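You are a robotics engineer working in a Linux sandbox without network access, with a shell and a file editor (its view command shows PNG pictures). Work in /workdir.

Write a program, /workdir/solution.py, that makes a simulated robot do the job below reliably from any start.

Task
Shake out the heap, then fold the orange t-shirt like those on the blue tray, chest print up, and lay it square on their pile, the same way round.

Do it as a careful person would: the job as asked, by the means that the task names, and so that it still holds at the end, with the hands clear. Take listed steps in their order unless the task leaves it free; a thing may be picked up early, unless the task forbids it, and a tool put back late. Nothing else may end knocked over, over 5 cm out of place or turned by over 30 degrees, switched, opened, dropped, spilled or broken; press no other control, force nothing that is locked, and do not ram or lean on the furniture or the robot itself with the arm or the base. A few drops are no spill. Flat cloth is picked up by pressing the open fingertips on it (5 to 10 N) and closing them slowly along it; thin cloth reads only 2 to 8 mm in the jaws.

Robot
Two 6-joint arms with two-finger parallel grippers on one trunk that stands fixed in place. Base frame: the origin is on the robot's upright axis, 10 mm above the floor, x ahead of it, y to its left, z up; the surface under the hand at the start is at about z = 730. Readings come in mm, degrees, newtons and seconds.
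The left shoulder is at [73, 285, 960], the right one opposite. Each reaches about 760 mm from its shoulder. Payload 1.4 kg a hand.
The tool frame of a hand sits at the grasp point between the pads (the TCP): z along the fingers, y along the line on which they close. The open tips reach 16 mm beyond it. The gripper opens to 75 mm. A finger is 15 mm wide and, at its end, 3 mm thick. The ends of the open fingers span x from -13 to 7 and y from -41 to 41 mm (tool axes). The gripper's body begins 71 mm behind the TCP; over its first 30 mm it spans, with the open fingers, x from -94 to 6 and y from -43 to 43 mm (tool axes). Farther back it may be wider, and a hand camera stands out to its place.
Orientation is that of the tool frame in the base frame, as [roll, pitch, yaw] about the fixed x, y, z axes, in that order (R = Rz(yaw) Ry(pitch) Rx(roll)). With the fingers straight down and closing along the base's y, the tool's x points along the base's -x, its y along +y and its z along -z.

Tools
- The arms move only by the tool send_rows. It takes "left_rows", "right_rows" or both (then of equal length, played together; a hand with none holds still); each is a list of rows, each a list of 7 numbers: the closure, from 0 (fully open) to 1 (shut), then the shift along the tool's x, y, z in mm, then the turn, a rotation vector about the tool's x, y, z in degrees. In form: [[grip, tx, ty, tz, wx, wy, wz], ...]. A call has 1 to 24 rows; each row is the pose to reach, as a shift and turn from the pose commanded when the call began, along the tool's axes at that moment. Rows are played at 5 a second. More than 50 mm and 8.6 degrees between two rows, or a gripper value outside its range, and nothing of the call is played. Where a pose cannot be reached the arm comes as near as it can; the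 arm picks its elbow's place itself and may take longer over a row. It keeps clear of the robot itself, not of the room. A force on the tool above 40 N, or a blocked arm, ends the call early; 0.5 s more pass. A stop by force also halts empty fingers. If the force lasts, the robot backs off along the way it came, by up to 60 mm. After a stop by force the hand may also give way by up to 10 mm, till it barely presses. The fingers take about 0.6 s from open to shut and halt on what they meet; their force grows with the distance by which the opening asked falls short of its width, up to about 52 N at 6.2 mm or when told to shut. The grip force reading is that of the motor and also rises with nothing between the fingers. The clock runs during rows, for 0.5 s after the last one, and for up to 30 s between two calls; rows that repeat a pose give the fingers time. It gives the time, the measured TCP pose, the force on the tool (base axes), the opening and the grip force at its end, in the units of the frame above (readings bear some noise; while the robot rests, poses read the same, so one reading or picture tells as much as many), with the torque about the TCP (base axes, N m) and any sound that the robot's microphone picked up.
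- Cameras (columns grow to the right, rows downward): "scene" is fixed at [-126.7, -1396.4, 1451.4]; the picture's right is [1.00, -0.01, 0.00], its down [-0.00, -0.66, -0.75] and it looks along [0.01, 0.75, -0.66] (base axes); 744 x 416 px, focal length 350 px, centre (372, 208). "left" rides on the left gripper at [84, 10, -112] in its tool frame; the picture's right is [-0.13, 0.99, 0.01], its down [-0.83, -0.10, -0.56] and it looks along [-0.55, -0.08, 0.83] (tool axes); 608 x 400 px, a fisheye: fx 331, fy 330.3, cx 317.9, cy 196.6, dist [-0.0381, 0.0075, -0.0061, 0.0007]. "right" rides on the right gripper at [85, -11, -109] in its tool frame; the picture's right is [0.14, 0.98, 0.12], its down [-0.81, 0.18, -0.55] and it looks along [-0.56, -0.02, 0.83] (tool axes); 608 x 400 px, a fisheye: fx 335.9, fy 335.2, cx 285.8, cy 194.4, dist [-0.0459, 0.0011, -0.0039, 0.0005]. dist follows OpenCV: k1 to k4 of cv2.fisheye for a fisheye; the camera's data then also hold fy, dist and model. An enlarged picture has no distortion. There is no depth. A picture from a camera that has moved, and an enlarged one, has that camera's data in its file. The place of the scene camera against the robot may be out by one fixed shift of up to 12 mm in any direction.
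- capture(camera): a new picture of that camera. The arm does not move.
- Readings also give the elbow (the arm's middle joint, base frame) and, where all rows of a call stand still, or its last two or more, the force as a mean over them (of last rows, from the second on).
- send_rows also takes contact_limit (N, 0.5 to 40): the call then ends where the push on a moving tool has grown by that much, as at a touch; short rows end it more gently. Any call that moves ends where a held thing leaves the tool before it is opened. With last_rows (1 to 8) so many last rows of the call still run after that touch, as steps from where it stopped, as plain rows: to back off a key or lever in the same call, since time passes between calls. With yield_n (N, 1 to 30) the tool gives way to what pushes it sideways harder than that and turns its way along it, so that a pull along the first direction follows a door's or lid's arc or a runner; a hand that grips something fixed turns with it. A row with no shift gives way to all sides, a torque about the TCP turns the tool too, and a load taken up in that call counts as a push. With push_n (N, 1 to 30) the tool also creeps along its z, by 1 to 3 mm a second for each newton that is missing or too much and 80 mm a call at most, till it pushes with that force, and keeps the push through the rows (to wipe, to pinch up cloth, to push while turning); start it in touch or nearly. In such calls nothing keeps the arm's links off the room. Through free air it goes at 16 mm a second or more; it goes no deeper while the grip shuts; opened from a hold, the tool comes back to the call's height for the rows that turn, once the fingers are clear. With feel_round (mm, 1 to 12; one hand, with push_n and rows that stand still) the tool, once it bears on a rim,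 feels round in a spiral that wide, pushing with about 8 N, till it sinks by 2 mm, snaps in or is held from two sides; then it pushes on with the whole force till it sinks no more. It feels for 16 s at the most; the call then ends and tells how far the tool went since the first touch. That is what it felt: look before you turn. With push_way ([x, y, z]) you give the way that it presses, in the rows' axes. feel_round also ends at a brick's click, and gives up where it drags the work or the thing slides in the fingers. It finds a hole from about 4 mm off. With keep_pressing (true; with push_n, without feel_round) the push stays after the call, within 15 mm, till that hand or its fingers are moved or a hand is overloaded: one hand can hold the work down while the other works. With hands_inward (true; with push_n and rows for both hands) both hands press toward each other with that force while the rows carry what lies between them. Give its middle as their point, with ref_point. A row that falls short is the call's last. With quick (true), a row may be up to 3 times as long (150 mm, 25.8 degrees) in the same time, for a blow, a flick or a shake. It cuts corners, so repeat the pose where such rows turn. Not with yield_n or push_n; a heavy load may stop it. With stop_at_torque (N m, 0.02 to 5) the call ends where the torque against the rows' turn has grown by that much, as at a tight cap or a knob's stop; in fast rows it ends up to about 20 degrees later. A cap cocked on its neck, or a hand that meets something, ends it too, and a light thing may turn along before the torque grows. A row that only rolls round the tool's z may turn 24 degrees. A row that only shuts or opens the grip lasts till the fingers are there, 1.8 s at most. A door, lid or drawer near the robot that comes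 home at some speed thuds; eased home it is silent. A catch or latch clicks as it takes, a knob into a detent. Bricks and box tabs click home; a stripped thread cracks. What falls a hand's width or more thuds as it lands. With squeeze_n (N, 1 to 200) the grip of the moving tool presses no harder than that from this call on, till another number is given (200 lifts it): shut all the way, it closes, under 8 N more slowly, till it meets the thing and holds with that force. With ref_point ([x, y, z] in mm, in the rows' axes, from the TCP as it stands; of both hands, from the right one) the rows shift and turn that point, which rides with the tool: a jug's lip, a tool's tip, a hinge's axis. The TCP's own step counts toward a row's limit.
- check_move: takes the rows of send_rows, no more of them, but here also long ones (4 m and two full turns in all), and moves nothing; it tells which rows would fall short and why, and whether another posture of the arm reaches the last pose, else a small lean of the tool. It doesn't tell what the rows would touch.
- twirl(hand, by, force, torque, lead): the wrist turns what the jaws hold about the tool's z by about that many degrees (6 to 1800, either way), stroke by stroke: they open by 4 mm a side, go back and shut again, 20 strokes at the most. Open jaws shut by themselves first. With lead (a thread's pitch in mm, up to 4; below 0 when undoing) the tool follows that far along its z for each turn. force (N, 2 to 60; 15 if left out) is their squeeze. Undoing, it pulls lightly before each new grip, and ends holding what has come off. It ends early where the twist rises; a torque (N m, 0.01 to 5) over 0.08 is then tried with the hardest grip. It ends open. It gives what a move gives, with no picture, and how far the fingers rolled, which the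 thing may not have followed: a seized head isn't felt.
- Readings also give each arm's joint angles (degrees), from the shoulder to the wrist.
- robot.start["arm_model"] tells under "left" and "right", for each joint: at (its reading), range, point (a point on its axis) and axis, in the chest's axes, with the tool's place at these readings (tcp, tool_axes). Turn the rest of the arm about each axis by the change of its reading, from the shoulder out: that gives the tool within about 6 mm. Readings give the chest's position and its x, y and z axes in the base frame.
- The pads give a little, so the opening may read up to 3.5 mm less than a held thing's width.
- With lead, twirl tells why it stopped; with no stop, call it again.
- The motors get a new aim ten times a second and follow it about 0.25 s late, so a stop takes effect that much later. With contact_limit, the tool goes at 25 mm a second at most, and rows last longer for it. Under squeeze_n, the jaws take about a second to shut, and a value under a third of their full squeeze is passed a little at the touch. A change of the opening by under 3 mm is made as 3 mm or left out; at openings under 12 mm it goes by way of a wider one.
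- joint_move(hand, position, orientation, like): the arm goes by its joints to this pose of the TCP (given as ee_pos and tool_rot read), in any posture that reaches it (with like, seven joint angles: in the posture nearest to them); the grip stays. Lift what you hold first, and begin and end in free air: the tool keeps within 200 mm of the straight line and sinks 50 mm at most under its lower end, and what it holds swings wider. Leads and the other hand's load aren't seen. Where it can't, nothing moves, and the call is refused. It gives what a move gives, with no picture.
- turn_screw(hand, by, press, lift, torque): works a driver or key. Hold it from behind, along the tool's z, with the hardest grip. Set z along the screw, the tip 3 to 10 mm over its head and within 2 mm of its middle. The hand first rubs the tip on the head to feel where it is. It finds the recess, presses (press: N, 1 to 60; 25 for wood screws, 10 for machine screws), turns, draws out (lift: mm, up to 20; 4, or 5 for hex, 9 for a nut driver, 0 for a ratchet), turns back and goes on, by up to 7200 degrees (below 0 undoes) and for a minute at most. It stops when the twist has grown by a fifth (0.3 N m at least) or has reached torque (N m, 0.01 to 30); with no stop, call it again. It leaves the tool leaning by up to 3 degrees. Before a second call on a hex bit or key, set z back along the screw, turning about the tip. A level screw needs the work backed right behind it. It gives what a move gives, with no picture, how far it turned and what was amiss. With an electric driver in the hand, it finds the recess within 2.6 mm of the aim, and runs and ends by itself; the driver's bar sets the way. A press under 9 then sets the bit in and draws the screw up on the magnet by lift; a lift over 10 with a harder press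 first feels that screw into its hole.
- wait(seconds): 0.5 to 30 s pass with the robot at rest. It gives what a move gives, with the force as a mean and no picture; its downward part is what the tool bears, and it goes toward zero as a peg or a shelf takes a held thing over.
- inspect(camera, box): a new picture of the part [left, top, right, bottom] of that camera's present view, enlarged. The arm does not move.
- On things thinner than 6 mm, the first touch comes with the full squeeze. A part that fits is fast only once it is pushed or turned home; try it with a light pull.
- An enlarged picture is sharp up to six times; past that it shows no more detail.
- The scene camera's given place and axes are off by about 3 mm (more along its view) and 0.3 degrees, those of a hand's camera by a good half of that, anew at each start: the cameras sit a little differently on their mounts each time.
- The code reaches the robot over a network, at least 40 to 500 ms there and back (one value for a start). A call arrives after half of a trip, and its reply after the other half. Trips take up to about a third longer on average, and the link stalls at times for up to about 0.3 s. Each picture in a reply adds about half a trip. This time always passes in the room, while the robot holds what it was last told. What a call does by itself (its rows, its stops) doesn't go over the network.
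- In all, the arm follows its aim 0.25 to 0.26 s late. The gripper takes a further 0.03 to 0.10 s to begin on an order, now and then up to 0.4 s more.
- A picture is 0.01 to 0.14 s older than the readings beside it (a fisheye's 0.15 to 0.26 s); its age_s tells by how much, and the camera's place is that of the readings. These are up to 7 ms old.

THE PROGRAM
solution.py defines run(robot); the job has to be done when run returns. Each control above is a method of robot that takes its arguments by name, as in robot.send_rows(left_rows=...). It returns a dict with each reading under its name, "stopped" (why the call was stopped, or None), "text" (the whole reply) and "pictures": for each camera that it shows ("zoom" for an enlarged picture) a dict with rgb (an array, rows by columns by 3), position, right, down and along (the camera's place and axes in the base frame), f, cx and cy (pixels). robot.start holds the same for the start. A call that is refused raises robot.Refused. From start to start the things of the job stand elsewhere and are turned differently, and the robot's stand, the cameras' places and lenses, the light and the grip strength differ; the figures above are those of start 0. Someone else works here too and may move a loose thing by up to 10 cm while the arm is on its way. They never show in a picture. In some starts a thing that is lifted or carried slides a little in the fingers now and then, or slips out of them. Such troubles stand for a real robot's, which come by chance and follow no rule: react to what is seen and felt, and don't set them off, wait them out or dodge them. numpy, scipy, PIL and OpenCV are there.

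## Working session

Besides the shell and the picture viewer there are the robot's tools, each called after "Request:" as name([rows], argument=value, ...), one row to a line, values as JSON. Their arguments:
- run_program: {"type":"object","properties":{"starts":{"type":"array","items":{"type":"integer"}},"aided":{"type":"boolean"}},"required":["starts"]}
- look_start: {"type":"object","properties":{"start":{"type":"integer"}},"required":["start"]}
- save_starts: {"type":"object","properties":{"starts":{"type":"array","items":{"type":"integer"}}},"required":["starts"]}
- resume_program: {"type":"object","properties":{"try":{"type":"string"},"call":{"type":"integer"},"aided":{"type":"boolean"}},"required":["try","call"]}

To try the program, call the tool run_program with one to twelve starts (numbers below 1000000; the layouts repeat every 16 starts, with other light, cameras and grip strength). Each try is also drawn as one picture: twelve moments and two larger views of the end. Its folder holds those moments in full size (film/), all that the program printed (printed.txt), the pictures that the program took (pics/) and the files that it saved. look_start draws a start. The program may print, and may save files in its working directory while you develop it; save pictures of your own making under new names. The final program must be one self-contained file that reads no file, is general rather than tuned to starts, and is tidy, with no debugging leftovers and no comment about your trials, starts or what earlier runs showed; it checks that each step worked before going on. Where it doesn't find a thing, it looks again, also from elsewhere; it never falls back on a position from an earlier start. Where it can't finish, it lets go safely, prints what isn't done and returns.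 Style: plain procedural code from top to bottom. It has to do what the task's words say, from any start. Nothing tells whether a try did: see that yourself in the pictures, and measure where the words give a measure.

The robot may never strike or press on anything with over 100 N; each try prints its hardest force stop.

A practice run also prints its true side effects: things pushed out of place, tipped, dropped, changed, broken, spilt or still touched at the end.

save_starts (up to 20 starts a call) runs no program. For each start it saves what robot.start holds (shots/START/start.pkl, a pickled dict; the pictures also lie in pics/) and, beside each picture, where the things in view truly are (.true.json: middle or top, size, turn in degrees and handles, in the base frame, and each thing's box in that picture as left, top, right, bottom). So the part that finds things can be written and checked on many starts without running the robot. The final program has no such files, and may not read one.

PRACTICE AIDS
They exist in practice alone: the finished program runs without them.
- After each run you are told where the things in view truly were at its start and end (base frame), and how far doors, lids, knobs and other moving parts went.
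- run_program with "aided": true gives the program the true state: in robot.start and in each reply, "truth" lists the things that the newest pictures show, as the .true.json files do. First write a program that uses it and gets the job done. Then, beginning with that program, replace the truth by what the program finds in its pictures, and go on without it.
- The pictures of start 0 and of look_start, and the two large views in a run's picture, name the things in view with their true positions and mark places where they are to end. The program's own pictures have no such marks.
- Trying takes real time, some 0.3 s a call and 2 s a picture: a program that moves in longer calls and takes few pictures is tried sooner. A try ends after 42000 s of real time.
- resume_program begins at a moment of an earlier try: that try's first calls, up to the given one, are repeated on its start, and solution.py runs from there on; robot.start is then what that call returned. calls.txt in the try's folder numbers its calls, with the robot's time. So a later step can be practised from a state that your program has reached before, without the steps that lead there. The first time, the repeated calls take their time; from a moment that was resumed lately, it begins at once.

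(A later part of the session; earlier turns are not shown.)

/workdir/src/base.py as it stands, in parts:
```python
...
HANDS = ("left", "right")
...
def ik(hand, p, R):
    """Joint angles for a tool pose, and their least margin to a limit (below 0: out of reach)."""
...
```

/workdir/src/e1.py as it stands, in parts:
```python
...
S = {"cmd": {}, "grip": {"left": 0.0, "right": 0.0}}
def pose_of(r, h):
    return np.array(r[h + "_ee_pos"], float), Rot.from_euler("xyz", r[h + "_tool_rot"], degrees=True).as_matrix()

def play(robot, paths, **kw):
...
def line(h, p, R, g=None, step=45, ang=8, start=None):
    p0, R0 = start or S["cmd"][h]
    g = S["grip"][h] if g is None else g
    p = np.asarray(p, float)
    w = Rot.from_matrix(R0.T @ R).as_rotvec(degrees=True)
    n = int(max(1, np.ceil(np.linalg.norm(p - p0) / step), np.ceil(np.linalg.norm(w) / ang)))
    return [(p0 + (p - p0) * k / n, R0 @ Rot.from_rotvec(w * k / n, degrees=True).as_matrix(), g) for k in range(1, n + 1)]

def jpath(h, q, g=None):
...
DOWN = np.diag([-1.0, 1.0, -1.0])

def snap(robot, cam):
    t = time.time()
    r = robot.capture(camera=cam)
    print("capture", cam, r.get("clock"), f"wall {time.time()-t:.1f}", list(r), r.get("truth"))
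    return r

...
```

Request:
run_program(starts=[0], aided=true)

```text
start 0: the program ran to its end; ended at 41 s after 29 calls; force stops 0; side effects: shirt is still touched; picture: runs/003_start0/film.png
truly, at the start (base frame, mm): orange t-shirt middle [479.0, -250.0, 769.0], its own corners (two of the hem, then the upper outer ends) [[434.0, -151.0, 739.0], [470.0, -196.0, 732.0], [372.0, -171.0, 738.0], [547.0, -155.0, 731.0]], the middle of its top edge [469.0, -351.0, 735.0], 13% lying open
truly, at the end (base frame, mm): orange t-shirt middle [735.0, -237.0, 774.0], its own corners (two of the hem, then the upper outer ends) [[758.0, -219.0, 768.0], [756.0, -206.0, 772.0], [710.0, -348.0, 736.0], [695.0, -148.0, 731.0]], the middle of its top edge [794.0, -223.0, 732.0], 13% lying open
.6   0.2 -14.8] [ 0.1  3.1 -0.5] [-3.4, 0.4, -7.0] 5.2 52.4 None []
capture scene None wall 2.5 ['stopped', 'text', 'taken', 'truth', 'pictures'] [{'name': 'orange t-shirt', 'centre': [530.0, -241.0, 1381.0], 'corners': [[515.0, -347.0, 1485.0], [646.0, -270.0, 1231.0], [561.0, -127.0, 1258.0], [412.0, -230.0, 1400.0]], 'top_z': 1531.0, 'own_corners': [[568.0, -212.0, 1357.0], [559.0, -216.0, 1417.0], [538.0, -307.0, 1159.0], [533.0, -134.0, 1231.0]], 'lies_open': 0.11, 'neck': [610.0, -225.0, 1256.0]}]
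capture left None wall 3.8 ['stopped', 'text', 'taken', 'truth', 'pictures'] [{'name': 'orange t-shirt', 'centre': [526.0, -242.0, 1380.0], 'corners': [[526.0, -345.0, 1474.0], [644.0, -176.0, 1274.0], [470.0, -132.0, 1279.0], [410.0, -232.0, 1402.0]], 'top_z': 1530.0, 'own_corners': [[563.0, -213.0, 1355.0], [557.0, -216.0, 1415.0], [529.0, -315.0, 1160.0], [519.0, -143.0, 1227.0]], 'lies_open': 0.11, 'neck': [597.0, -224.0, 1252.0]}]
wait 51.27430081367493 clock: 34.4
left_ee_pos: [284.1, 33.2, 1204.8]
left_tool_rot: [-135.8, 69.9, 149.5]
left_ft_force: [0.4, 0.4, 1.1]
left_mean force: [0.6, -0.1, 0.88]
left_torque: [-0.01, 0.01, 0.01]
left_grip_width: 75.1
left_grasp_force: 0.1
left_joint angles: [30.5, -19.4, 0.0, 98.9, 30.6, 45.8, 0.0]
left_elbow: [1.8, 334.2, 1209.0]
right_ee_pos: [485.7, -249.0, 1485.2]
right_tool_rot: [0.2, 53.1, -0.2]
right_ft_force: [-0.8, 0.2, -2.2]
right_mean force: [-0.88, -0.3, -2.47]
right_torque: [0.09, 0.07, 0.02]
right_grip_width: 5.2
right_grasp_force: 52.2
right_joint angles: [11.1, -2.0, 0.0, 68.8, -14.3, 99.2, -6.8]
right_elbow: [71.0, -297.9, 1223.9]
chest position: [-0.0, -0.1, 960.0]
chest axes: [[1.0, 0.0, 0.0], [0.0, 1.0, 0.0], [0.0, 0.0, 1.0]]
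37.3 wall 40.7 n11 right [ 700. -250. 1100.] err [ -2.8  -0.7 -18.6] [-0.3  3.3 -0.3] [-7.5, -1.6, -4.4] 5.2 52.2 None []
39.1 wall 27.6 n6 right [ 700. -250.  850.] err [-3.8 -0.3 -5.1] [ 0.   0.5 -0.1] [1.3, -0.5, 0.7] 5.2 52.2 None []
40.3 wall 16.5 n1 right [ 700. -250.  850.] err [-2.5 -0.2 -3. ] [-0.1  0.2 -0.1] [-1.2, 0.1, 1.4] 75.1 0.0 None []
capture scene None wall 2.5 ['stopped', 'text', 'taken', 'truth', 'pictures'] [{'name': 'orange t-shirt', 'centre': [735.0, -237.0, 774.0], 'corners': [[757.0, -349.0, 784.0], [849.0, -223.0, 795.0], [715.0, -124.0, 776.0], [595.0, -244.0, 748.0]], 'top_z': 869.0, 'own_corners': [[758.0, -219.0, 768.0], [756.0, -206.0, 772.0], [710.0, -348.0, 736.0], [695.0, -148.0, 731.0]], 'lies_open': 0.13, 'neck': [794.0, -223.0, 732.0]}]
```

```bash
cd /workdir; ls runs/003_start0 runs/003_start0/*/; cut -c1-330 runs/003_start0/printed.txt; cat runs/003_start0/calls.txt | cut -c1-200
```

```text
runs/003_start0:
calls.txt
film
film.png
pics
printed.txt
solution.py

runs/003_start0/film/:
00_0s.png
01_6s.png
02_7s.png
03_12s.png
04_13s.png
05_19s.png
06_25s.png
07_27s.png
08_31s.png
09_37s.png
10_40s.png
11_41s.png

runs/003_start0/pics/:
000_left.json
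000_left.png
000_right.json
000_right.png
000_scene.json
000_scene.png
002_left.json
002_left.png
003_right.json
003_right.png
004_zoom.json
004_zoom.png
005_zoom.json
005_zoom.png
008_left.json
008_left.png
009_right.json
009_right.png
010_scene.json
010_scene.png
014_left.json
014_left.png
015_right.json
015_right.png
016_scene.json
016_scene.png
022_right.json
022_right.png
024_scene.json
024_scene.png
025_left.json
025_left.png
027_scene.json
027_scene.png
028_left.json
028_left.png
034_scene.json
034_scene.png
/workdir/runs/003_start0
2.2 wall 1.6 n8 left [ 289.  300. 1087.] err [ 1.  -0.1  3. ] [ 0.2 -0.5  0.3] [1.1, -0.2, 1.4] 0.0 38.2 None []
2.2 wall 1.6 n8 right [ 289. -300. 1087.] err [ 2.7 -0.7 -2.2] [0.2 0.1 0.1] [-0.5, 0.6, 0.0] 0.0 33.9 None []
clock: 2.2
left_ee_pos: [290.2, 299.9, 1089.9]
left_tool_rot: [179.8, 17.5, -179.8]
left_ft_force: [1.1, -0.2, 1.4]
left_torque: [0.05, -0.01, 0.08]
left_grip_width: 0.0
left_grasp_force: 38.2
left_joint angles: [0.2, -10.0, 0.0, 87.3, 85.2, 90.3, 0.4]
left_elbow: [34.0, 300.2, 1220.1]
right_ee_pos: [291.9, -300.7, 1084.7]
right_tool_rot: [179.8, 16.9, 180.0]
right_ft_force: [-0.5, 0.6, 0.0]
right_torque: [0.04, 0.01, 0.02]
right_grip_width: 0.0
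right_grasp_force: 33.9
right_joint angles: [-0.3, -9.7, 0.0, 88.3, 84.5, 89.7, -0.3]
right_elbow: [36.1, -299.9, 1220.1]
left joints allow a turn about the tool's z of: [130.0, -130.0]
right joints allow a turn about the tool's z of: [130.0, -120.0]
chest position: [-0.0, -0.1, 960.0]
chest axes: [[1.0, 0.0, 0.0], [0.0, 1.0, 0.0], [0.0, 0.0, 1.0]]
capture left None wall 1.1 ['stopped', 'text', 'taken', 'truth', 'pictures'] [{'name': 'orange t-shirt', 'centre': [479.0, -250.0, 769.0], 'corners': [[432.0, -351.0, 739.0], [590.0, -295.0, 782.0], [542.0, -130.0, 739.0], [352.0, -186.0, 740.0]], 'top_z': 846.0, 'own_corners': [[434.0, -151.0, 739.0], [470.0, -196.0, 732.0], [3
capture right None wall 0.8 ['stopped', 'text', 'taken', 'truth', 'pictures'] [{'name': 'orange t-shirt', 'centre': [479.0, -250.0, 769.0], 'corners': [[432.0, -351.0, 739.0], [590.0, -295.0, 782.0], [542.0, -130.0, 739.0], [352.0, -186.0, 740.0]], 'top_z': 846.0, 'own_corners': [[434.0, -151.0, 739.0], [470.0, -196.0, 732.0], [
inspect 0.743321418762207 {'position': array([ 176.8,  309.1, 1170.5]), 'right': array([0.1231, 0.9918, 0.0347]), 'down': array([ 0.6198, -0.1041,  0.7778]), 'along': array([ 0.775 , -0.0742, -0.6276]), 'f': 520.8, 'cx': 347.9, 'cy': 505.0, 'age_s': 0.224, 'rgb': (608, 608, 3)} 1.57 times; it has an f, cx and cy of its own
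6.2 wall 2.4 n13 left [ 402.  316. 1171.] err [-0.   0.2 -0.8] [-0.2  0.2 -0.3] [-3.4, 0.0, -4.6] 0.0 38.5 None []
6.2 wall 2.4 n13 right [ 402. -316. 1171.] err [-0.7  1.2 -1.7] [0.2 0.1 0.2] [-2.7, -0.3, -5.0] 0.0 34.5 None []
capture left None wall 1.0 ['stopped', 'text', 'taken', 'truth', 'pictures'] [{'name': 'orange t-shirt', 'centre': [479.0, -250.0, 769.0], 'corners': [[432.0, -351.0, 739.0], [590.0, -295.0, 782.0], [542.0, -130.0, 739.0], [352.0, -186.0, 740.0]], 'top_z': 846.0, 'own_corners': [[434.0, -151.0, 739.0], [470.0, -196.0, 732.0], [3
capture right None wall 1.4 ['stopped', 'text', 'taken', 'truth', 'pictures'] [{'name': 'orange t-shirt', 'centre': [479.0, -250.0, 769.0], 'corners': [[432.0, -351.0, 739.0], [590.0, -295.0, 782.0], [542.0, -130.0, 739.0], [352.0, -186.0, 740.0]], 'top_z': 846.0, 'own_corners': [[434.0, -151.0, 739.0], [470.0, -196.0, 732.0], [
capture scene None wall 0.5 ['stopped', 'text', 'taken', 'truth', 'pictures'] [{'name': 'orange t-shirt', 'centre': [479.0, -250.0, 769.0], 'corners': [[432.0, -351.0, 739.0], [590.0, -295.0, 782.0], [542.0, -130.0, 739.0], [352.0, -186.0, 740.0]], 'top_z': 846.0, 'own_corners': [[434.0, -151.0, 739.0], [470.0, -196.0, 732.0], [
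12.2 wall 4.0 n24 left [ 382.  398. 1195.] err [-0.4  0.3  0.2] [-0.1  0.1  0.3] [-2.9, -1.2, -4.3] 0.0 38.5 None []
12.2 wall 4.0 n24 right [ 382. -398. 1195.] err [-1.1 -0.8 -0.8] [ 0.   0.2 -0.4] [2.6, -0.1, 3.3] 0.0 34.1 None []
13.0 wall 0.7 n1 left [ 388.  398. 1197.] err [0.  0.7 0.1] [ 0.  -0.2  0.3] [4.0, -0.8, 3.6] 0.0 38.6 None []
13.0 wall 0.7 n1 right [ 388. -398. 1197.] err [-0.8 -0.9 -0.5] [-0.   0.2 -0.4] [2.3, 1.1, 2.3] 0.0 34.3 None []
capture left None wall 0.7 ['stopped', 'text', 'taken', 'truth', 'pictures'] [{'name': 'orange t-shirt', 'centre': [479.0, -250.0, 769.0], 'corners': [[432.0, -351.0, 739.0], [590.0, -295.0, 782.0], [542.0, -130.0, 739.0], [352.0, -186.0, 740.0]], 'top_z': 846.0, 'own_corners': [[434.0, -151.0, 739.0], [470.0, -196.0, 732.0], [3
capture right None wall 0.7 ['stopped', 'text', 'taken', 'truth', 'pictures'] [{'name': 'orange t-shirt', 'centre': [479.0, -250.0, 769.0], 'corners': [[432.0, -351.0, 739.0], [590.0, -295.0, 782.0], [542.0, -130.0, 739.0], [352.0, -186.0, 740.0]], 'top_z': 846.0, 'own_corners': [[434.0, -151.0, 739.0], [470.0, -196.0, 732.0], [
capture scene None wall 0.5 ['stopped', 'text', 'taken', 'truth', 'pictures'] [{'name': 'orange t-shirt', 'centre': [479.0, -250.0, 769.0], 'corners': [[432.0, -351.0, 739.0], [590.0, -295.0, 782.0], [542.0, -130.0, 739.0], [352.0, -186.0, 740.0]], 'top_z': 846.0, 'own_corners': [[434.0, -151.0, 739.0], [470.0, -196.0, 732.0], [
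17.4 wall 2.5 n16 right [ 479. -250.  930.] err [-1.  -3.8  2.9] [-0.4  0.1  0.1] [-1.6, -1.1, -0.3] 74.7 0.1 None []
17.4 wall 2.5 n16 left [ 283.   36. 1203.] err [ 0.8 -2.5  2.3] [ 0.2 -0.   0.2] [0.6, -0.2, 1.0] 75.1 0.1 None []
19.2 wall 14.0 n6 right [ 479. -250.  786.] err [ 3.7 -0.4  5.8] [-0.3 -0.8  0.1] [-2.7, -1.9, 2.4] 74.7 0.1 None []
24.9 wall 102.7 n1 right [ 479. -250.  786.] err [2.  0.2 1.3] [-0.1 -0.6 -0.1] [-0.1, -0.1, 1.4] 5.9 25.0 None []
capture right None wall 3.1 ['stopped', 'text', 'taken', 'truth', 'pictures'] [{'name': 'orange t-shirt', 'centre': [479.0, -246.0, 762.0], 'corners': [[431.0, -351.0, 739.0], [587.0, -295.0, 780.0], [542.0, -130.0, 739.0], [350.0, -186.0, 739.0]], 'top_z': 847.0, 'own_corners': [[433.0, -145.0, 738.0], [467.0, -193.0, 732.0], [
27.2 wall 34.8 n7 right [ 480. -250. 1100.] err [-1.4 -4.9 -9.2] [ 0.2  2.2 -0.2] [-2.3, -0.7, -4.4] 5.2 52.4 None []
capture scene None wall 2.1 ['stopped', 'text', 'taken', 'truth', 'pictures'] [{'name': 'orange t-shirt', 'centre': [511.0, -249.0, 939.0], 'corners': [[503.0, -344.0, 741.0], [643.0, -217.0, 818.0], [528.0, -140.0, 795.0], [373.0, -219.0, 1008.0]], 'top_z': 1111.0, 'own_corners': [[508.0, -231.0, 919.0], [530.0, -232.0, 961.0],
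capture left None wall 3.7 ['stopped', 'text', 'taken', 'truth', 'pictures'] [{'name': 'orange t-shirt', 'centre': [508.0, -249.0, 939.0], 'corners': [[503.0, -344.0, 740.0], [635.0, -215.0, 815.0], [516.0, -140.0, 795.0], [372.0, -220.0, 1008.0]], 'top_z': 1111.0, 'own_corners': [[506.0, -231.0, 919.0], [528.0, -232.0, 960.0], 
30.4 wall 40.6 n11 right [ 480. -250. 1500.] err [  5.6   0.2 -14.8] [ 0.1  3.1 -0.5] [-3.4, 0.4, -7.0] 5.2 52.4 None []
capture scene None wall 2.5 ['stopped', 'text', 'taken', 'truth', 'pictures'] [{'name': 'orange t-shirt', 'centre': [530.0, -241.0, 1381.0], 'corners': [[515.0, -347.0, 1485.0], [646.0, -270.0, 1231.0], [561.0, -127.0, 1258.0], [412.0, -230.0, 1400.0]], 'top_z': 1531.0, 'own_corners': [[568.0, -212.0, 1357.0], [559.0, -216.0, 14
capture left None wall 3.8 ['stopped', 'text', 'taken', 'truth', 'pictures'] [{'name': 'orange t-shirt', 'centre': [526.0, -242.0, 1380.0], 'corners': [[526.0, -345.0, 1474.0], [644.0, -176.0, 1274.0], [470.0, -132.0, 1279.0], [410.0, -232.0, 1402.0]], 'top_z': 1530.0, 'own_corners': [[563.0, -213.0, 1355.0], [557.0, -216.0, 141
wait 51.27430081367493 clock: 34.4
left_ee_pos: [284.1, 33.2, 1204.8]
left_tool_rot: [-135.8, 69.9, 149.5]
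left_ft_force: [0.4, 0.4, 1.1]
left_mean force: [0.6, -0.1, 0.88]
left_torque: [-0.01, 0.01, 0.01]
left_grip_width: 75.1
left_grasp_force: 0.1
left_joint angles: [30.5, -19.4, 0.0, 98.9, 30.6, 45.8, 0.0]
left_elbow: [1.8, 334.2, 1209.0]
right_ee_pos: [485.7, -249.0, 1485.2]
right_tool_rot: [0.2, 53.1, -0.2]
right_ft_force: [-0.8, 0.2, -2.2]
right_mean force: [-0.88, -0.3, -2.47]
right_torque: [0.09, 0.07, 0.02]
right_grip_width: 5.2
right_grasp_force: 52.2
right_joint angles: [11.1, -2.0, 0.0, 68.8, -14.3, 99.2, -6.8]
right_elbow: [71.0, -297.9, 1223.9]
chest position: [-0.0, -0.1, 960.0]
chest axes: [[1.0, 0.0, 0.0], [0.0, 1.0, 0.0], [0.0, 0.0, 1.0]]
37.3 wall 40.7 n11 right [ 700. -250. 1100.] err [ -2.8  -0.7 -18.6] [-0.3  3.3 -0.3] [-7.5, -1.6, -4.4] 5.2 52.2 None []
39.1 wall 27.6 n6 right [ 700. -250.  850.] err [-3.8 -0.3 -5.1] [ 0.   0.5 -0.1] [1.3, -0.5, 0.7] 5.2 52.2 None []
40.3 wall 16.5 n1 right [ 700. -250.  850.] err [-2.5 -0.2 -3. ] [-0.1  0.2 -0.1] [-1.2, 0.1, 1.4] 75.1 0.0 None []
capture scene None wall 2.5 ['stopped', 'text', 'taken', 'truth', 'pictures'] [{'name': 'orange t-shirt', 'centre': [735.0, -237.0, 774.0], 'corners': [[757.0, -349.0, 784.0], [849.0, -223.0, 795.0], [715.0, -124.0, 776.0], [595.0, -244.0, 748.0]], 'top_z': 869.0, 'own_corners': [[758.0, -219.0, 768.0], [756.0, -206.0, 772.0], [
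1 2.2 s send_rows
2 2.3 s capture
3 2.5 s capture
4 2.7 s inspect
5 2.9 s inspect
6 6.2 s send_rows
7 6.3 s capture
8 6.5 s capture
9 6.6 s capture
10 12.2 s send_rows
11 13.0 s send_rows
12 13.1 s capture
13 13.3 s capture
14 13.5 s capture
15 17.4 s send_rows
16 19.2 s send_rows
17 24.9 s send_rows
18 25.0 s capture
19 27.2 s send_rows
20 27.4 s capture
21 27.6 s capture
22 30.4 s send_rows
23 30.6 s capture
24 30.7 s capture
25 34.4 s wait
26 37.3 s send_rows
27 39.1 s send_rows
28 40.3 s send_rows
29 40.4 s capture
```

View /workdir/runs/003_start0/film.png

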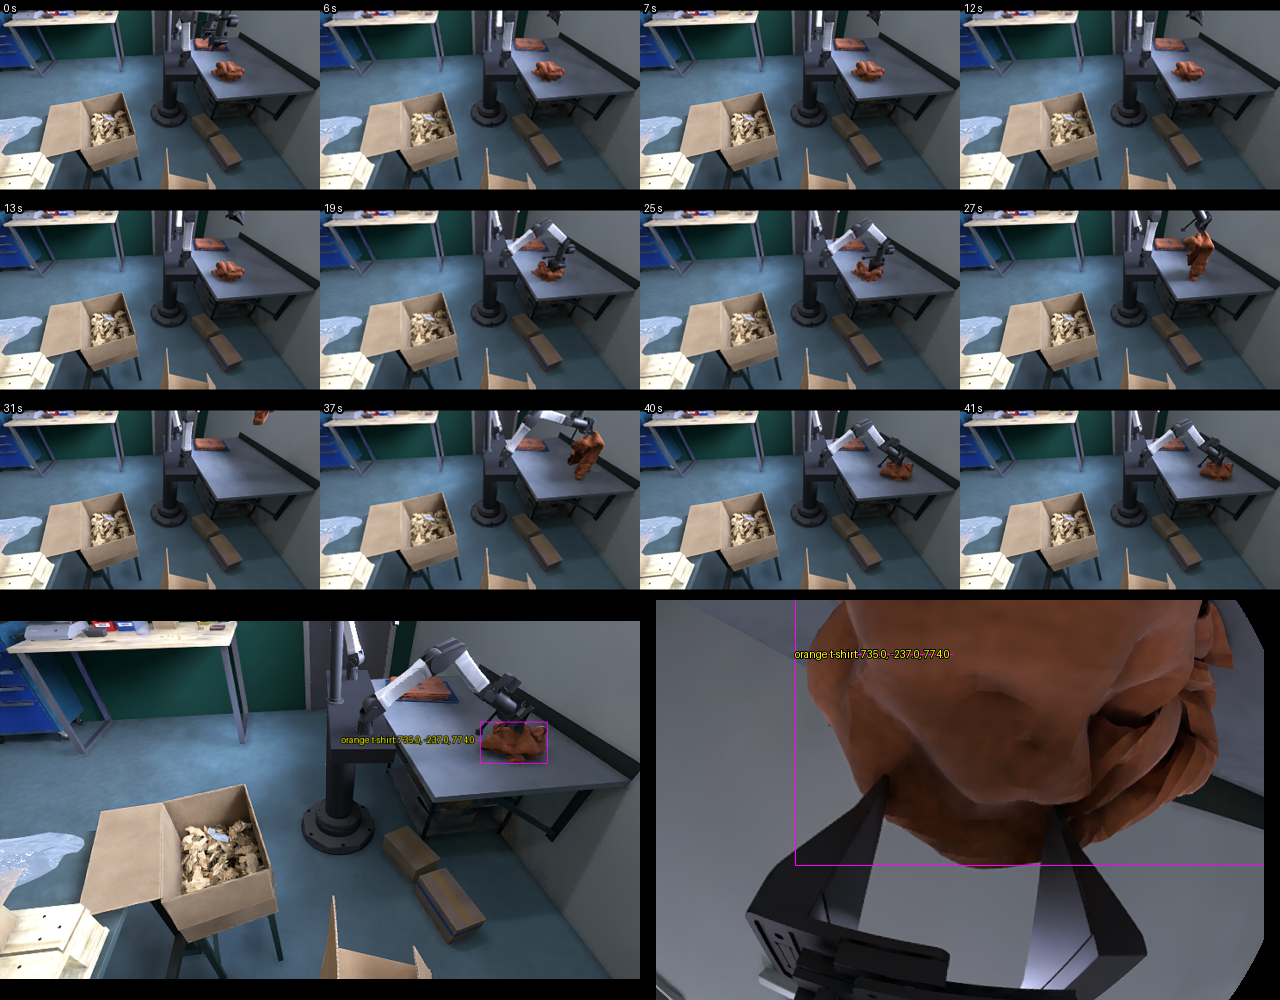

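```bash
cd /workdir; cat > mont.py <<'EOF'
import sys,cv2,numpy as np,glob,os
def mont(files,out,cols=3,h=400,w=608):
    ims=[]
    for f in files:
        im=cv2.imread(f) if isinstance(f,str) else f
        s=min(h/im.shape[0],w/im.shape[1])
        im=cv2.resize(im,(int(im.shape[1]*s),int(im.shape[0]*s)),interpolation=cv2.INTER_AREA)
        o=np.zeros((h,w,3),np.uint8); o[:im.shape[0],:im.shape[1]]=im
        if isinstance(f,str):
            p=f.split('/'); lab=(p[1].split('start')[-1]+':' if p[0]=='runs' else '')+os.path.basename(f)[:-4]
            cv2.putText(o,lab,(3,14),0,.5,(0,0,0),3);cv2.putText(o,lab,(3,14),0,.5,(0,255,255),1)
        ims.append(o)
    while len(ims)%cols: ims.append(np.zeros((h,w,3),np.uint8))
    cv2.imwrite(out,np.vstack([np.hstack(ims[i:i+cols]) for i in range(0,len(ims),cols)]),[1,90])
if __name__=='__main__':
    cols,w,h=map(int,sys.argv[2].split(','))
    mont(sys.argv[3:],sys.argv[1],cols,h,w)
EOF
P=runs/003_start0/pics; python3 mont.py v/m.jpg 3,608,400 $P/002_left.png $P/003_right.png $P/008_left.png $P/009_right.png $P/014_left.png $P/015_right.png $P/022_right.png $P/025_left.png $P/028_left.png;  python3 mont.py v/m2.jpg 2,608,608 $P/004_zoom.png $P/005_zoom.png
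```

```text
(no output)
```

View /workdir/v/m.jpg

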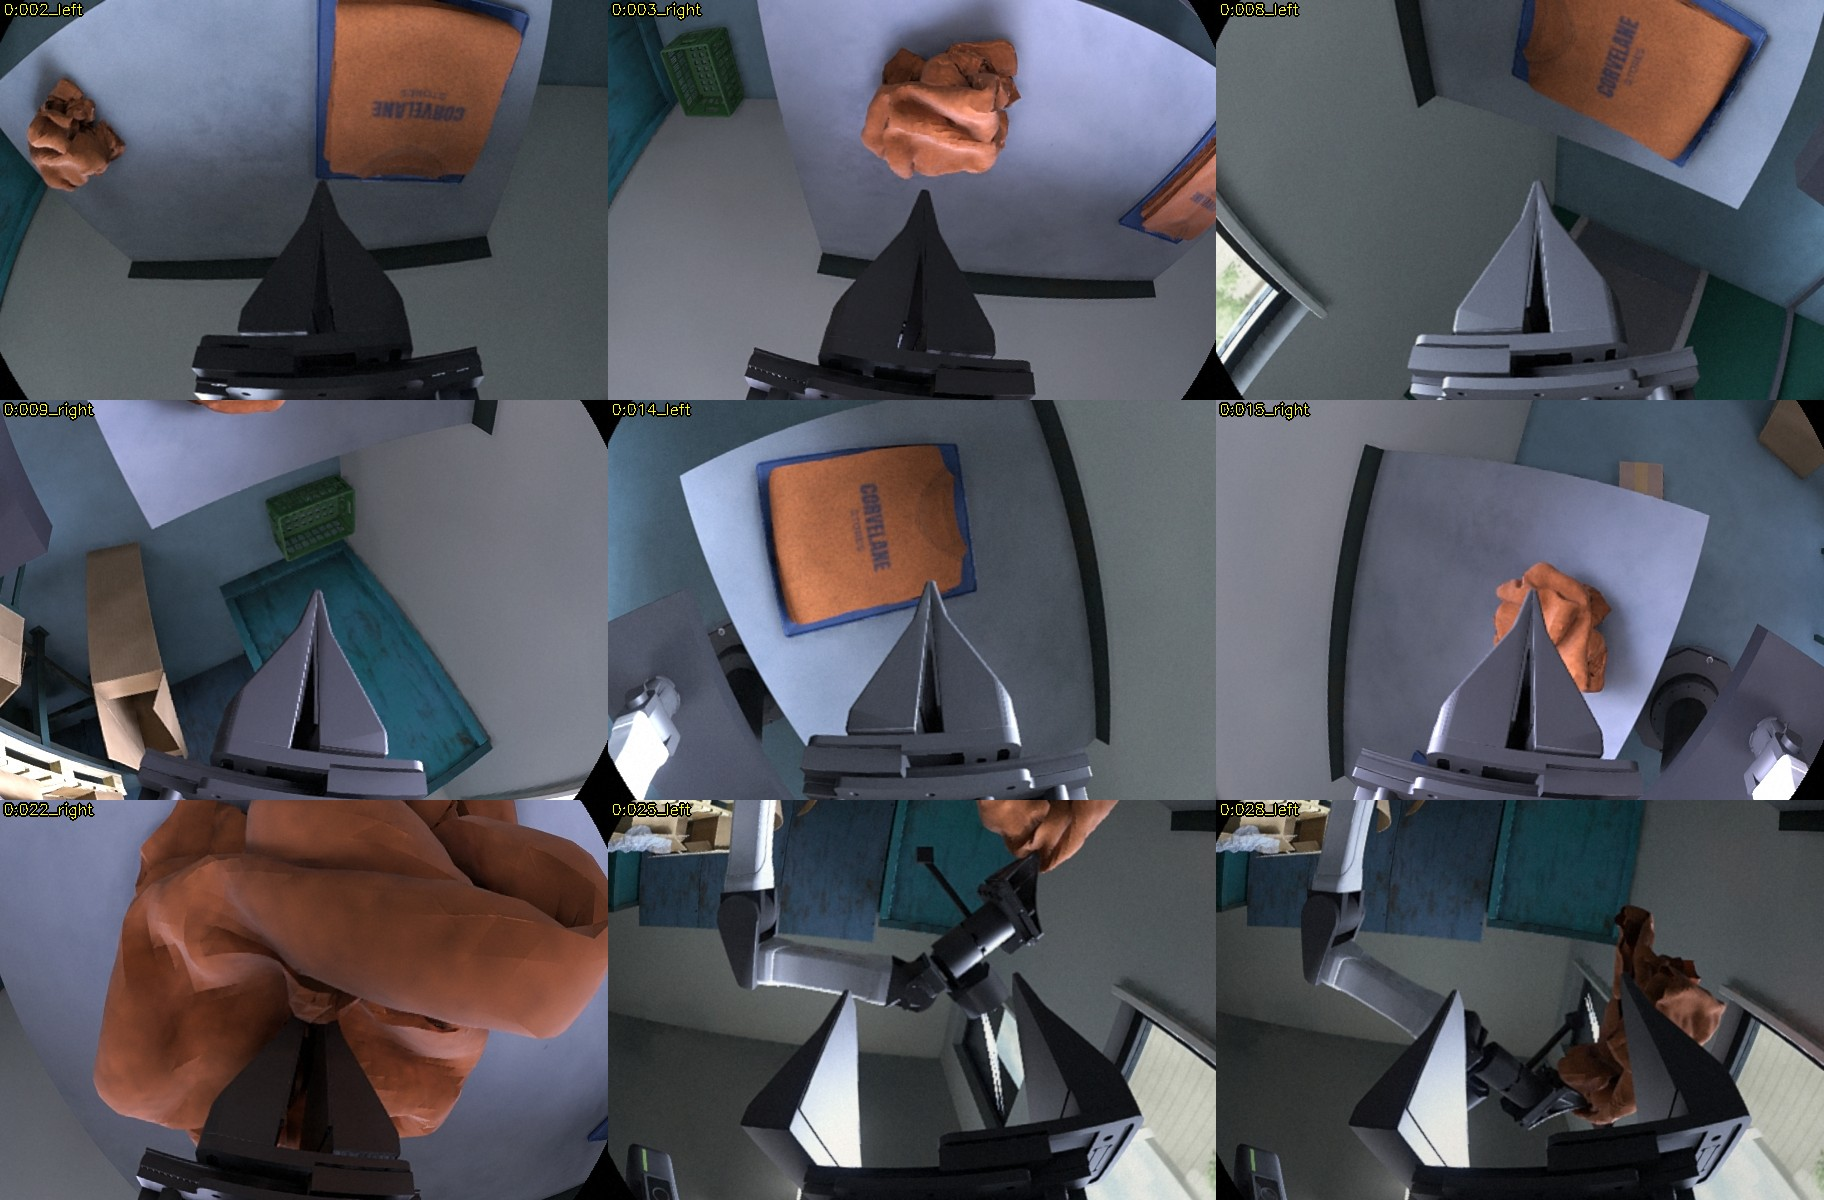

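View /workdir/v/m2.jpg

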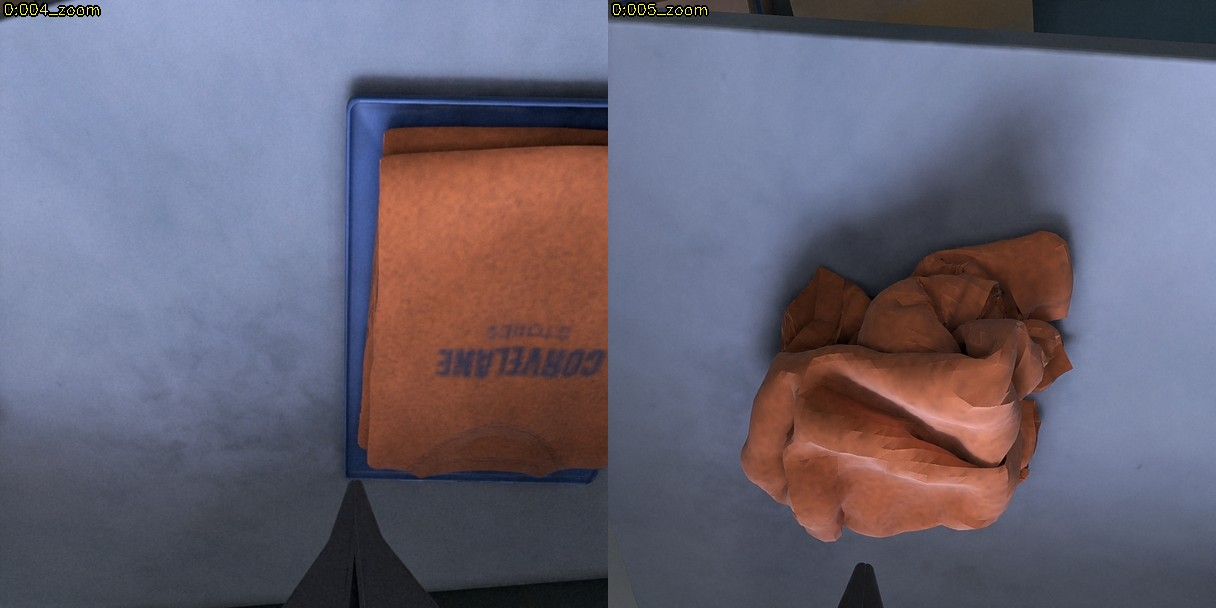

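```bash
cd /workdir; python3 - <<'EOF'
s=open('src/e1.py').read()
head=s[:s.index('def snap')]
open('src/dev.py','w').write(head+'''
LOG = []
def snap(robot, cam, box=None, tag=""):
    r = robot.capture(camera=cam) if box is None else robot.inspect(camera=cam, box=[int(v) for v in box])
    c = list(r["pictures"].values())[0]
    LOG.append(dict(cam=cam, tag=tag, pic=c, truth=r.get("truth"), read={k: v for k, v in S["last"].items() if k not in ("pictures", "text")}))
    return r

def dump():
    for e in LOG:
        if "rgb" in e["pic"]:
            e["pic"] = dict(e["pic"]); e["pic"]["jpg"] = cv2.imencode(".png", e["pic"].pop("rgb")[..., ::-1])[1]
    pickle.dump(LOG, open("log.pkl", "wb"))
''')
EOF
cat > src/e2.py <<'EOF'

def run(robot):
    print("T0", time.time())
    S["last"] = robot.start
    for h in HANDS:
        S["cmd"][h] = pose_of(robot.start, h)
    tr = [t for t in robot.start["truth"] if t["name"] == "orange t-shirt"][0]
    mir = np.array([-1, 1, 1, 1, -1, -1])
    for h in HANDS: snap(robot, h)
    for q in ([0, -10, 88, 85, 0, 0], [0, 0, 65, 86, -20, -100], [15, 15, 50, 86, 10, -100], [-10, 25, 50, 80, 0, -90], [15, 35, 55, 80, 0, -45],
              [10, 40, 50, 50, 10, -20], [-20, 15, 90, 60, 0, 30], [-20, 15, 50, 86, 0, 90], [10, 15, 50, 86, 0, 100], [0, 0, 65, 86, 20, 100]):
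        play(robot, {"left": jpath("left", q * mir, 1), "right": jpath("right", q, 1)})
        for h in HANDS: snap(robot, h)
    snap(robot, "scene")
    c = np.array(tr["centre"])
    play(robot, {"right": jpath("right", ik("right", np.array([c[0], c[1], 950]), DOWN)[0], 0)})
    print("T1", time.time())
    play(robot, {"right": line("right", [c[0], c[1], 815], DOWN, step=45)})
    play(robot, {"right": line("right", [c[0], c[1], 950], DOWN, step=45)})
    for k in range(4):
        t = time.time(); r = robot.wait(seconds=0.5); print("wait", r["clock"], time.time() - t)
    print("T2", time.time())
    dump()
EOF
cat src/base.py src/dev.py src/e2.py > solution.py; (for i in $(seq 1 40); do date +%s; top -bn1 | head -12; sleep 15; done > top.log 2>&1 &)
```

```text
(no output)
```

Request:
run_program(starts=[1,2,3,4,5,6,7,8,9,10,11,12], aided=true)

```text
start 1: the program ran to its end; ended at 33 s after 40 calls; force stops 0; side effects: none; picture: runs/004_start1/film.png
truly, at the start (base frame, mm): orange t-shirt middle [434.0, -290.0, 774.0], its own corners (two of the hem, then the upper outer ends) [[516.0, -186.0, 735.0], [496.0, -222.0, 735.0], [382.0, -182.0, 739.0], [437.0, -193.0, 735.0]], the middle of its top edge [401.0, -361.0, 760.0], 15% lying open
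truly, at the end (base frame, mm): orange t-shirt middle [434.0, -290.0, 770.0], its own corners (two of the hem, then the upper outer ends) [[516.0, -186.0, 735.0], [496.0, -222.0, 735.0], [381.0, -182.0, 738.0], [436.0, -193.0, 735.0]], the middle of its top edge [401.0, -362.0, 761.0], 15% lying open
0.5  0.1 -0.2] [0.6, -0.8, 1.5] 0.0 39.2 None []
6.1 wall 2.8 n13 right [ 388. -398. 1197.] err [-0.7  0.9 -1. ] [ 0.4 -0.  -0.2] [-3.4, 0.9, -4.4] 0.0 36.5 None []
7.9 wall 1.3 n5 left [ 460.  207. 1162.] err [ 2.2 -0.9  1.7] [ 0.1 -1.   0.4] [-3.8, 1.2, -5.9] 0.0 39.8 None []
7.9 wall 1.3 n5 right [ 460. -207. 1162.] err [-1.2 -3.5 -1.3] [-0.4 -0.1 -0.3] [-0.2, -0.5, 0.4] 0.0 36.4 None []
9.8 wall 1.3 n5 left [ 500.  422. 1103.] err [-0.  -1.1  0.1] [-0.2  0.1 -0.5] [-3.1, -1.6, -3.0] 0.0 39.6 None []
9.8 wall 1.3 n5 right [ 500. -422. 1103.] err [-0.5 -0.   0.9] [ 0.1 -0.   0.4] [-5.4, 1.4, -4.4] 0.0 35.8 None []
11.7 wall 1.5 n5 left [481. 220. 994.] err [ 2.2 -3.7  3. ] [-0.4 -0.7 -0.4] [5.7, -1.4, 2.8] 0.0 40.1 None []
11.7 wall 1.5 n5 right [ 481. -220.  994.] err [-0.4 -0.2  1.3] [-0.  -0.3  0.1] [5.1, 1.3, 2.3] 0.0 36.5 None []
13.9 wall 2.0 n6 left [ 606.  190. 1011.] err [-1.4  0.1  1.7] [0.4 0.  0.1] [-1.8, -1.2, -0.6] 0.0 39.8 None []
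13.9 wall 2.0 n6 right [ 606. -190. 1011.] err [-0.8  1.2  1.8] [-0.3 -0.1  0.1] [-1.3, -0.6, 0.9] 0.0 37.0 None []
17.0 wall 2.7 n11 left [411. 404. 968.] err [-0.6 -1.9 -1.7] [-0.4  0.1 -0.3] [0.3, 0.5, -0.2] 0.0 39.6 None []
17.0 wall 2.7 n11 right [ 411. -404.  968.] err [ 1.1  1.7 -1.4] [0.1 0.1 0.6] [1.0, 0.4, 0.5] 0.0 36.0 None []
19.4 wall 1.9 n8 left [ 452.  396. 1163.] err [ 3.1 -0.5  4.5] [ 0.3 -1.4  0. ] [-0.1, -0.8, 0.1] 0.0 40.2 None []
19.4 wall 1.9 n8 right [ 452. -396. 1163.] err [ 1.3 -0.  -1.6] [-0.2  0.2  0.3] [-3.1, 1.0, -4.1] 0.0 36.6 None []
21.3 wall 1.4 n5 left [ 454.  186. 1166.] err [ 4.  -1.9  2.4] [-0.2 -1.2  0. ] [-4.7, 1.5, -5.4] 0.0 40.1 None []
21.3 wall 1.4 n5 right [ 454. -186. 1166.] err [ 0.9  2.4 -2.1] [-0.3  0.1  0.1] [-1.7, -0.5, -4.0] 0.0 36.5 None []
22.8 wall 1.3 n3 left [ 388.  202. 1197.] err [-1.   0.3 -2.9] [ 0.2  0.3 -0.2] [4.9, 0.1, 3.5] 0.0 39.5 None []
22.8 wall 1.3 n3 right [ 388. -202. 1197.] err [ 0.5  3.4 -1.2] [-0.6  0.1  0.3] [0.4, 1.6, -1.0] 0.0 35.8 None []
26.4 wall 2.6 n13 right [ 434. -290.  950.] err [-0.8  0.4  2.5] [ 0.1  0.3 -0.3] [-3.2, 0.2, -0.5] 75.0 0.1 None []
T1 1799046577.2123437
27.6 wall 27.3 n3 right [ 434. -290.  815.] err [3.3 2.1 5.5] [ 0.2 -0.5 -0.2] [3.6, 0.2, 1.8] 75.0 0.1 None []
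28.7 wall 47.4 n3 right [ 434. -290.  950.] err [ 1.6  1.  -3.9] [ 0.2  0.7 -0.3] [-2.7, -0.6, -3.1] 75.0 0.0 None []
wait 29.8 25.218022108078003
wait 30.9 0.7623600959777832
wait 32.0 0.7049322128295898
wait 33.0 0.8539247512817383
T2 1799046679.3909678

start 2: the program ran to its end; ended at 33 s after 40 calls; force stops 0; side effects: none; picture: runs/004_start2/film.png
truly, at the start (base frame, mm): orange t-shirt middle [443.0, -206.0, 769.0], its own corners (two of the hem, then the upper outer ends) [[455.0, -157.0, 747.0], [428.0, -265.0, 750.0], [264.0, -199.0, 738.0], [533.0, -177.0, 738.0]], the middle of its top edge [370.0, -287.0, 739.0], 17% lying open; folded orange t-shirt middle [454.0, 377.0, 769.0]; folded orange t-shirt middle [447.0, 372.0, 750.0]; shirt tray middle [453.0, 373.0, 743.0], turned -101.0 degrees
truly, at the end (base frame, mm): orange t-shirt middle [443.0, -206.0, 767.0], its own corners (two of the hem, then the upper outer ends) [[455.0, -157.0, 747.0], [428.0, -265.0, 749.0], [264.0, -199.0, 739.0], [533.0, -177.0, 738.0]], the middle of its top edge [370.0, -287.0, 739.0], 17% lying open
-0.8 -0.9] [-0.4 -0.2  0.4] [-2.2, 0.8, -2.9] 0.0 39.5 None []
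5.8 wall 2.4 n13 right [ 388. -398. 1197.] err [-1.1  1.3 -1. ] [ 0.3 -0.  -0.2] [-3.2, 0.1, -5.5] 0.0 39.6 None []
7.7 wall 1.4 n5 left [ 460.  207. 1162.] err [ 1.  -0.3  2.1] [ 0.  -0.4  0.1] [-4.8, 0.3, -4.5] 0.0 39.6 None []
7.7 wall 1.4 n5 right [ 460. -207. 1162.] err [-0.6  0.1  0.5] [-0.1 -0.  -0.3] [1.1, 0.1, 3.2] 0.0 39.6 None []
9.6 wall 1.3 n5 left [ 500.  422. 1103.] err [-2.4 -3.4  1.6] [ 0.2  0.2 -0.3] [-1.3, -0.2, -1.6] 0.0 39.2 None []
9.6 wall 1.3 n5 right [ 500. -422. 1103.] err [-3.2  1.6  3.1] [ 0.4 -0.3  0.5] [0.9, -0.1, 2.9] 0.0 39.6 None []
11.5 wall 1.4 n5 left [481. 220. 994.] err [-0.  -0.1  3.2] [-0.2 -0.6 -0.2] [-0.6, 1.1, 0.2] 0.0 39.7 None []
11.5 wall 1.4 n5 right [ 481. -220.  994.] err [-2.   1.5  2.4] [ 0.3 -0.5  0.4] [5.3, 1.6, 3.4] 0.0 39.1 None []
13.6 wall 1.5 n6 left [ 606.  190. 1011.] err [-3.1 -0.9  2.8] [ 0.4  0.  -0. ] [4.1, -1.2, 2.0] 0.0 39.3 None []
13.6 wall 1.5 n6 right [ 606. -190. 1011.] err [-0.5  0.6  0.5] [-0.4 -0.2  0.2] [7.2, 1.9, 2.2] 0.0 39.5 None []
16.7 wall 2.4 n11 left [411. 404. 968.] err [ 1.2 -0.5 -1. ] [ 0.1 -0.1 -0.4] [4.4, 1.3, 0.8] 0.0 39.5 None []
16.7 wall 2.4 n11 right [ 411. -404.  968.] err [ 1.5  0.9 -0.4] [ 0.1 -0.2  0.6] [3.8, -1.4, 1.4] 0.0 39.4 None []
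19.2 wall 2.2 n8 left [ 452.  396. 1163.] err [ 0.5  0.2 -1.8] [-0.   0.1 -0.3] [-5.3, -1.2, -5.7] 0.0 39.5 None []
19.2 wall 2.2 n8 right [ 452. -396. 1163.] err [0.3 0.5 0. ] [-0.1  0.1  0.2] [-1.7, 0.0, -2.3] 0.0 39.3 None []
21.4 wall 1.7 n5 left [ 454.  186. 1166.] err [-0.5  0.7  0.2] [0.  0.1 0.2] [-4.3, 1.1, -4.4] 0.0 39.5 None []
21.4 wall 1.7 n5 right [ 454. -186. 1166.] err [ 1.  -0.   1.9] [0.2 0.  0.1] [1.6, 1.4, 3.5] 0.0 39.7 None []
22.9 wall 1.2 n3 left [ 388.  202. 1197.] err [-1.2  0.3 -1.4] [ 0.3  0.4 -0.1] [2.0, -0.6, 2.6] 0.0 39.1 None []
22.9 wall 1.2 n3 right [ 388. -202. 1197.] err [ 1.   0.4 -0.6] [-0.2  0.4  0.1] [2.6, 0.7, 3.2] 0.0 39.8 None []
26.6 wall 2.9 n13 right [ 443. -206.  950.] err [-0.7 -0.8  0.9] [ 0.3 -0.  -0.3] [-2.4, 0.0, -1.3] 74.6 0.0 None []
T1 1799046571.2943592
27.8 wall 23.6 n3 right [ 443. -206.  815.] err [2.5 0.3 2.8] [ 0.5 -0.4 -0.3] [2.9, -0.2, 1.5] 74.6 0.2 None []
29.0 wall 41.6 n3 right [ 443. -206.  950.] err [-0.5  0.  -3.6] [ 0.4  0.1 -0.2] [-1.1, 0.2, -2.0] 74.6 0.0 None []
wait 30.1 10.664684772491455
wait 31.2 0.7899892330169678
wait 32.3 0.8244664669036865
wait 33.4 0.849031925201416
T2 1799046649.599614

start 3: the program ran to its end; ended at 33 s after 40 calls; force stops 0; side effects: none; picture: runs/004_start3/film.png
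truly, at the start (base frame, mm): orange t-shirt middle [482.0, -255.0, 774.0], its own corners (two of the hem, then the upper outer ends) [[535.0, -164.0, 733.0], [521.0, -200.0, 733.0], [372.0, -214.0, 733.0], [468.0, -172.0, 732.0]], the middle of its top edge [465.0, -318.0, 756.0], 13% lying open; folded orange t-shirt middle [478.0, 383.0, 763.0]; folded orange t-shirt middle [474.0, 376.0, 744.0]; shirt tray middle [479.0, 379.0, 737.0], turned -79.0 degrees
truly, at the end (base frame, mm): orange t-shirt middle [482.0, -255.0, 774.0], its own corners (two of the hem, then the upper outer ends) [[535.0, -164.0, 733.0], [521.0, -200.0, 733.0], [372.0, -214.0, 733.0], [468.0, -172.0, 732.0]], the middle of its top edge [465.0, -318.0, 756.0], 13% lying open
.6] [-0.3  0.1  0.2] [-2.8, 1.2, -5.2] 0.0 40.1 None []
5.4 wall 2.5 n13 right [ 388. -398. 1197.] err [-0.4  0.4 -1.4] [-0.  -0.  -0.1] [-2.8, -1.5, -4.1] 0.0 40.3 None []
7.4 wall 1.6 n5 left [ 460.  207. 1162.] err [1.5 3.3 0.3] [0.2 0.  0.2] [-0.8, 1.3, -1.9] 0.0 39.9 None []
7.4 wall 1.6 n5 right [ 460. -207. 1162.] err [-0.1 -2.8 -0.5] [-0.1  0.1 -0.1] [3.7, 0.1, 5.3] 0.0 39.9 None []
9.4 wall 1.5 n5 left [ 500.  422. 1103.] err [-1.2 -0.4  3. ] [ 0.  -0.  -0.3] [-1.5, -0.3, -1.2] 0.0 40.2 None []
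9.4 wall 1.5 n5 right [ 500. -422. 1103.] err [-2.5  0.3  0.4] [-0.1 -0.1  0.2] [-5.5, 1.2, -4.7] 0.0 40.3 None []
11.3 wall 1.8 n5 left [481. 220. 994.] err [ 0.2 -1.4  2.6] [ 0.  -0.3 -0. ] [1.2, 0.9, 1.1] 0.0 40.5 None []
11.3 wall 1.8 n5 right [ 481. -220.  994.] err [0.9 1.5 1.2] [ 0.  -0.2  0.3] [-2.0, -1.3, 0.1] 0.0 39.7 None []
13.7 wall 1.8 n6 left [ 606.  190. 1011.] err [-1.8 -1.7  0.3] [ 0.1  0.  -0.3] [-8.5, 1.3, -3.7] 0.0 40.4 None []
13.7 wall 1.8 n6 right [ 606. -190. 1011.] err [-3.2  0.4  1.7] [-0.3  0.2  0. ] [-1.4, 0.0, 0.0] 0.0 40.2 None []
16.9 wall 2.4 n11 left [411. 404. 968.] err [ 2.4 -1.6 -1.2] [-0.1 -0.2 -0.4] [1.6, -0.5, 0.5] 0.0 39.6 None []
16.9 wall 2.4 n11 right [ 411. -404.  968.] err [ 2.7  1.2 -2.8] [ 0.  -0.1  0.3] [4.4, -0.5, 1.3] 0.0 40.0 None []
19.4 wall 1.8 n8 left [ 452.  396. 1163.] err [-0.  -2.8  0.6] [ 0.2  0.2 -0.4] [-2.9, -1.2, -4.0] 0.0 40.6 None []
19.4 wall 1.8 n8 right [ 452. -396. 1163.] err [ 0.2  0.4 -0.2] [0.  0.1 0.4] [-3.5, 0.8, -5.5] 0.0 40.1 None []
21.4 wall 1.6 n5 left [ 454.  186. 1166.] err [ 0.4  2.7 -1.3] [-0.2  0.3  0. ] [-4.8, 0.1, -5.6] 0.0 40.0 None []
21.4 wall 1.6 n5 right [ 454. -186. 1166.] err [2.2 1.1 0.3] [0.2 0.  0.2] [3.3, 1.3, 3.6] 0.0 39.8 None []
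22.9 wall 1.2 n3 left [ 388.  202. 1197.] err [2.3 1.6 0.8] [ 0.3 -0.4 -0. ] [2.5, 1.0, 4.0] 0.0 40.3 None []
22.9 wall 1.2 n3 right [ 388. -202. 1197.] err [2.6 1.7 0.5] [-0.2 -0.4 -0.2] [3.3, 0.3, 3.1] 0.0 40.4 None []
25.7 wall 2.2 n13 right [ 482. -255.  950.] err [-25.2  26.9  92.2] [ 10.7  -7.2 -34.5] [0.4, 0.0, 1.2] 74.9 0.1 None []
T1 1799046575.3093905
27.0 wall 16.2 n3 right [ 482. -255.  815.] err [ 0.8 43.9 94.1] [ 10.7  -7.7 -33.9] [-1.8, -1.3, 0.4] 74.9 0.0 None []
28.2 wall 39.3 n3 right [ 482. -255.  950.] err [-22.   29.2  87.6] [ 10.2  -7.2 -34.2] [-4.1, 0.4, -3.2] 74.9 0.0 None []
wait 29.3 11.220788717269897
wait 30.4 1.3881518840789795
wait 31.5 0.746527910232544
wait 32.6 0.851435661315918
T2 1799046644.9810138

start 4: the program ran to its end; ended at 32 s after 40 calls; force stops 0; side effects: none; picture: runs/004_start4/film.png
truly, at the start (base frame, mm): orange t-shirt middle [501.0, -322.0, 776.0], its own corners (two of the hem, then the upper outer ends) [[457.0, -378.0, 735.0], [474.0, -330.0, 735.0], [590.0, -371.0, 740.0], [442.0, -411.0, 735.0]], the middle of its top edge [418.0, -236.0, 737.0], 13% lying open
truly, at the end (base frame, mm): orange t-shirt middle [501.0, -322.0, 776.0], its own corners (two of the hem, then the upper outer ends) [[457.0, -378.0, 735.0], [474.0, -330.0, 735.0], [590.0, -371.0, 740.0], [442.0, -411.0, 735.0]], the middle of its top edge [418.0, -236.0, 737.0], 13% lying open
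1.3, 0.3, -3.5] 0.0 41.0 None []
6.2 wall 2.6 n13 right [ 388. -398. 1197.] err [-0.9  1.3 -1.2] [ 0.2 -0.   0.1] [2.5, -0.1, 3.9] 0.0 41.0 None []
8.3 wall 1.5 n5 left [ 460.  207. 1162.] err [ 2.4  0.4 -0.1] [ 0.  -0.1  0.3] [-0.5, 1.6, 0.5] 0.0 41.1 None []
8.3 wall 1.5 n5 right [ 460. -207. 1162.] err [-0.7 -2.  -1.4] [-0.3 -0.1 -0.4] [-4.3, -1.1, -5.6] 0.0 41.0 None []
10.4 wall 1.4 n5 left [ 500.  422. 1103.] err [-0.2 -2.1  2.9] [-0.1 -0.2 -0.4] [-4.8, -0.8, -3.7] 0.0 40.9 None []
10.4 wall 1.4 n5 right [ 500. -422. 1103.] err [-0.1  1.9 -1.3] [ 0.2 -0.   0.5] [2.9, -1.0, 1.8] 0.0 40.4 None []
12.3 wall 1.3 n5 left [481. 220. 994.] err [-1.3  2.1  1.3] [ 0.1 -0.4 -0.2] [-4.7, 1.3, -2.6] 0.0 41.5 None []
12.3 wall 1.3 n5 right [ 481. -220.  994.] err [1.6 2.5 1.6] [ 0.3 -0.7  0.4] [-1.9, -1.6, 0.2] 0.0 41.7 None []
14.5 wall 1.4 n6 left [ 606.  190. 1011.] err [-2.  -0.4  2.7] [ 0.2 -0.3  0.1] [6.2, -2.2, 2.6] 0.0 40.9 None []
14.5 wall 1.4 n6 right [ 606. -190. 1011.] err [-2.4  0.6  1.4] [-0.4  0.   0.3] [-3.6, 0.3, -1.5] 0.0 41.2 None []
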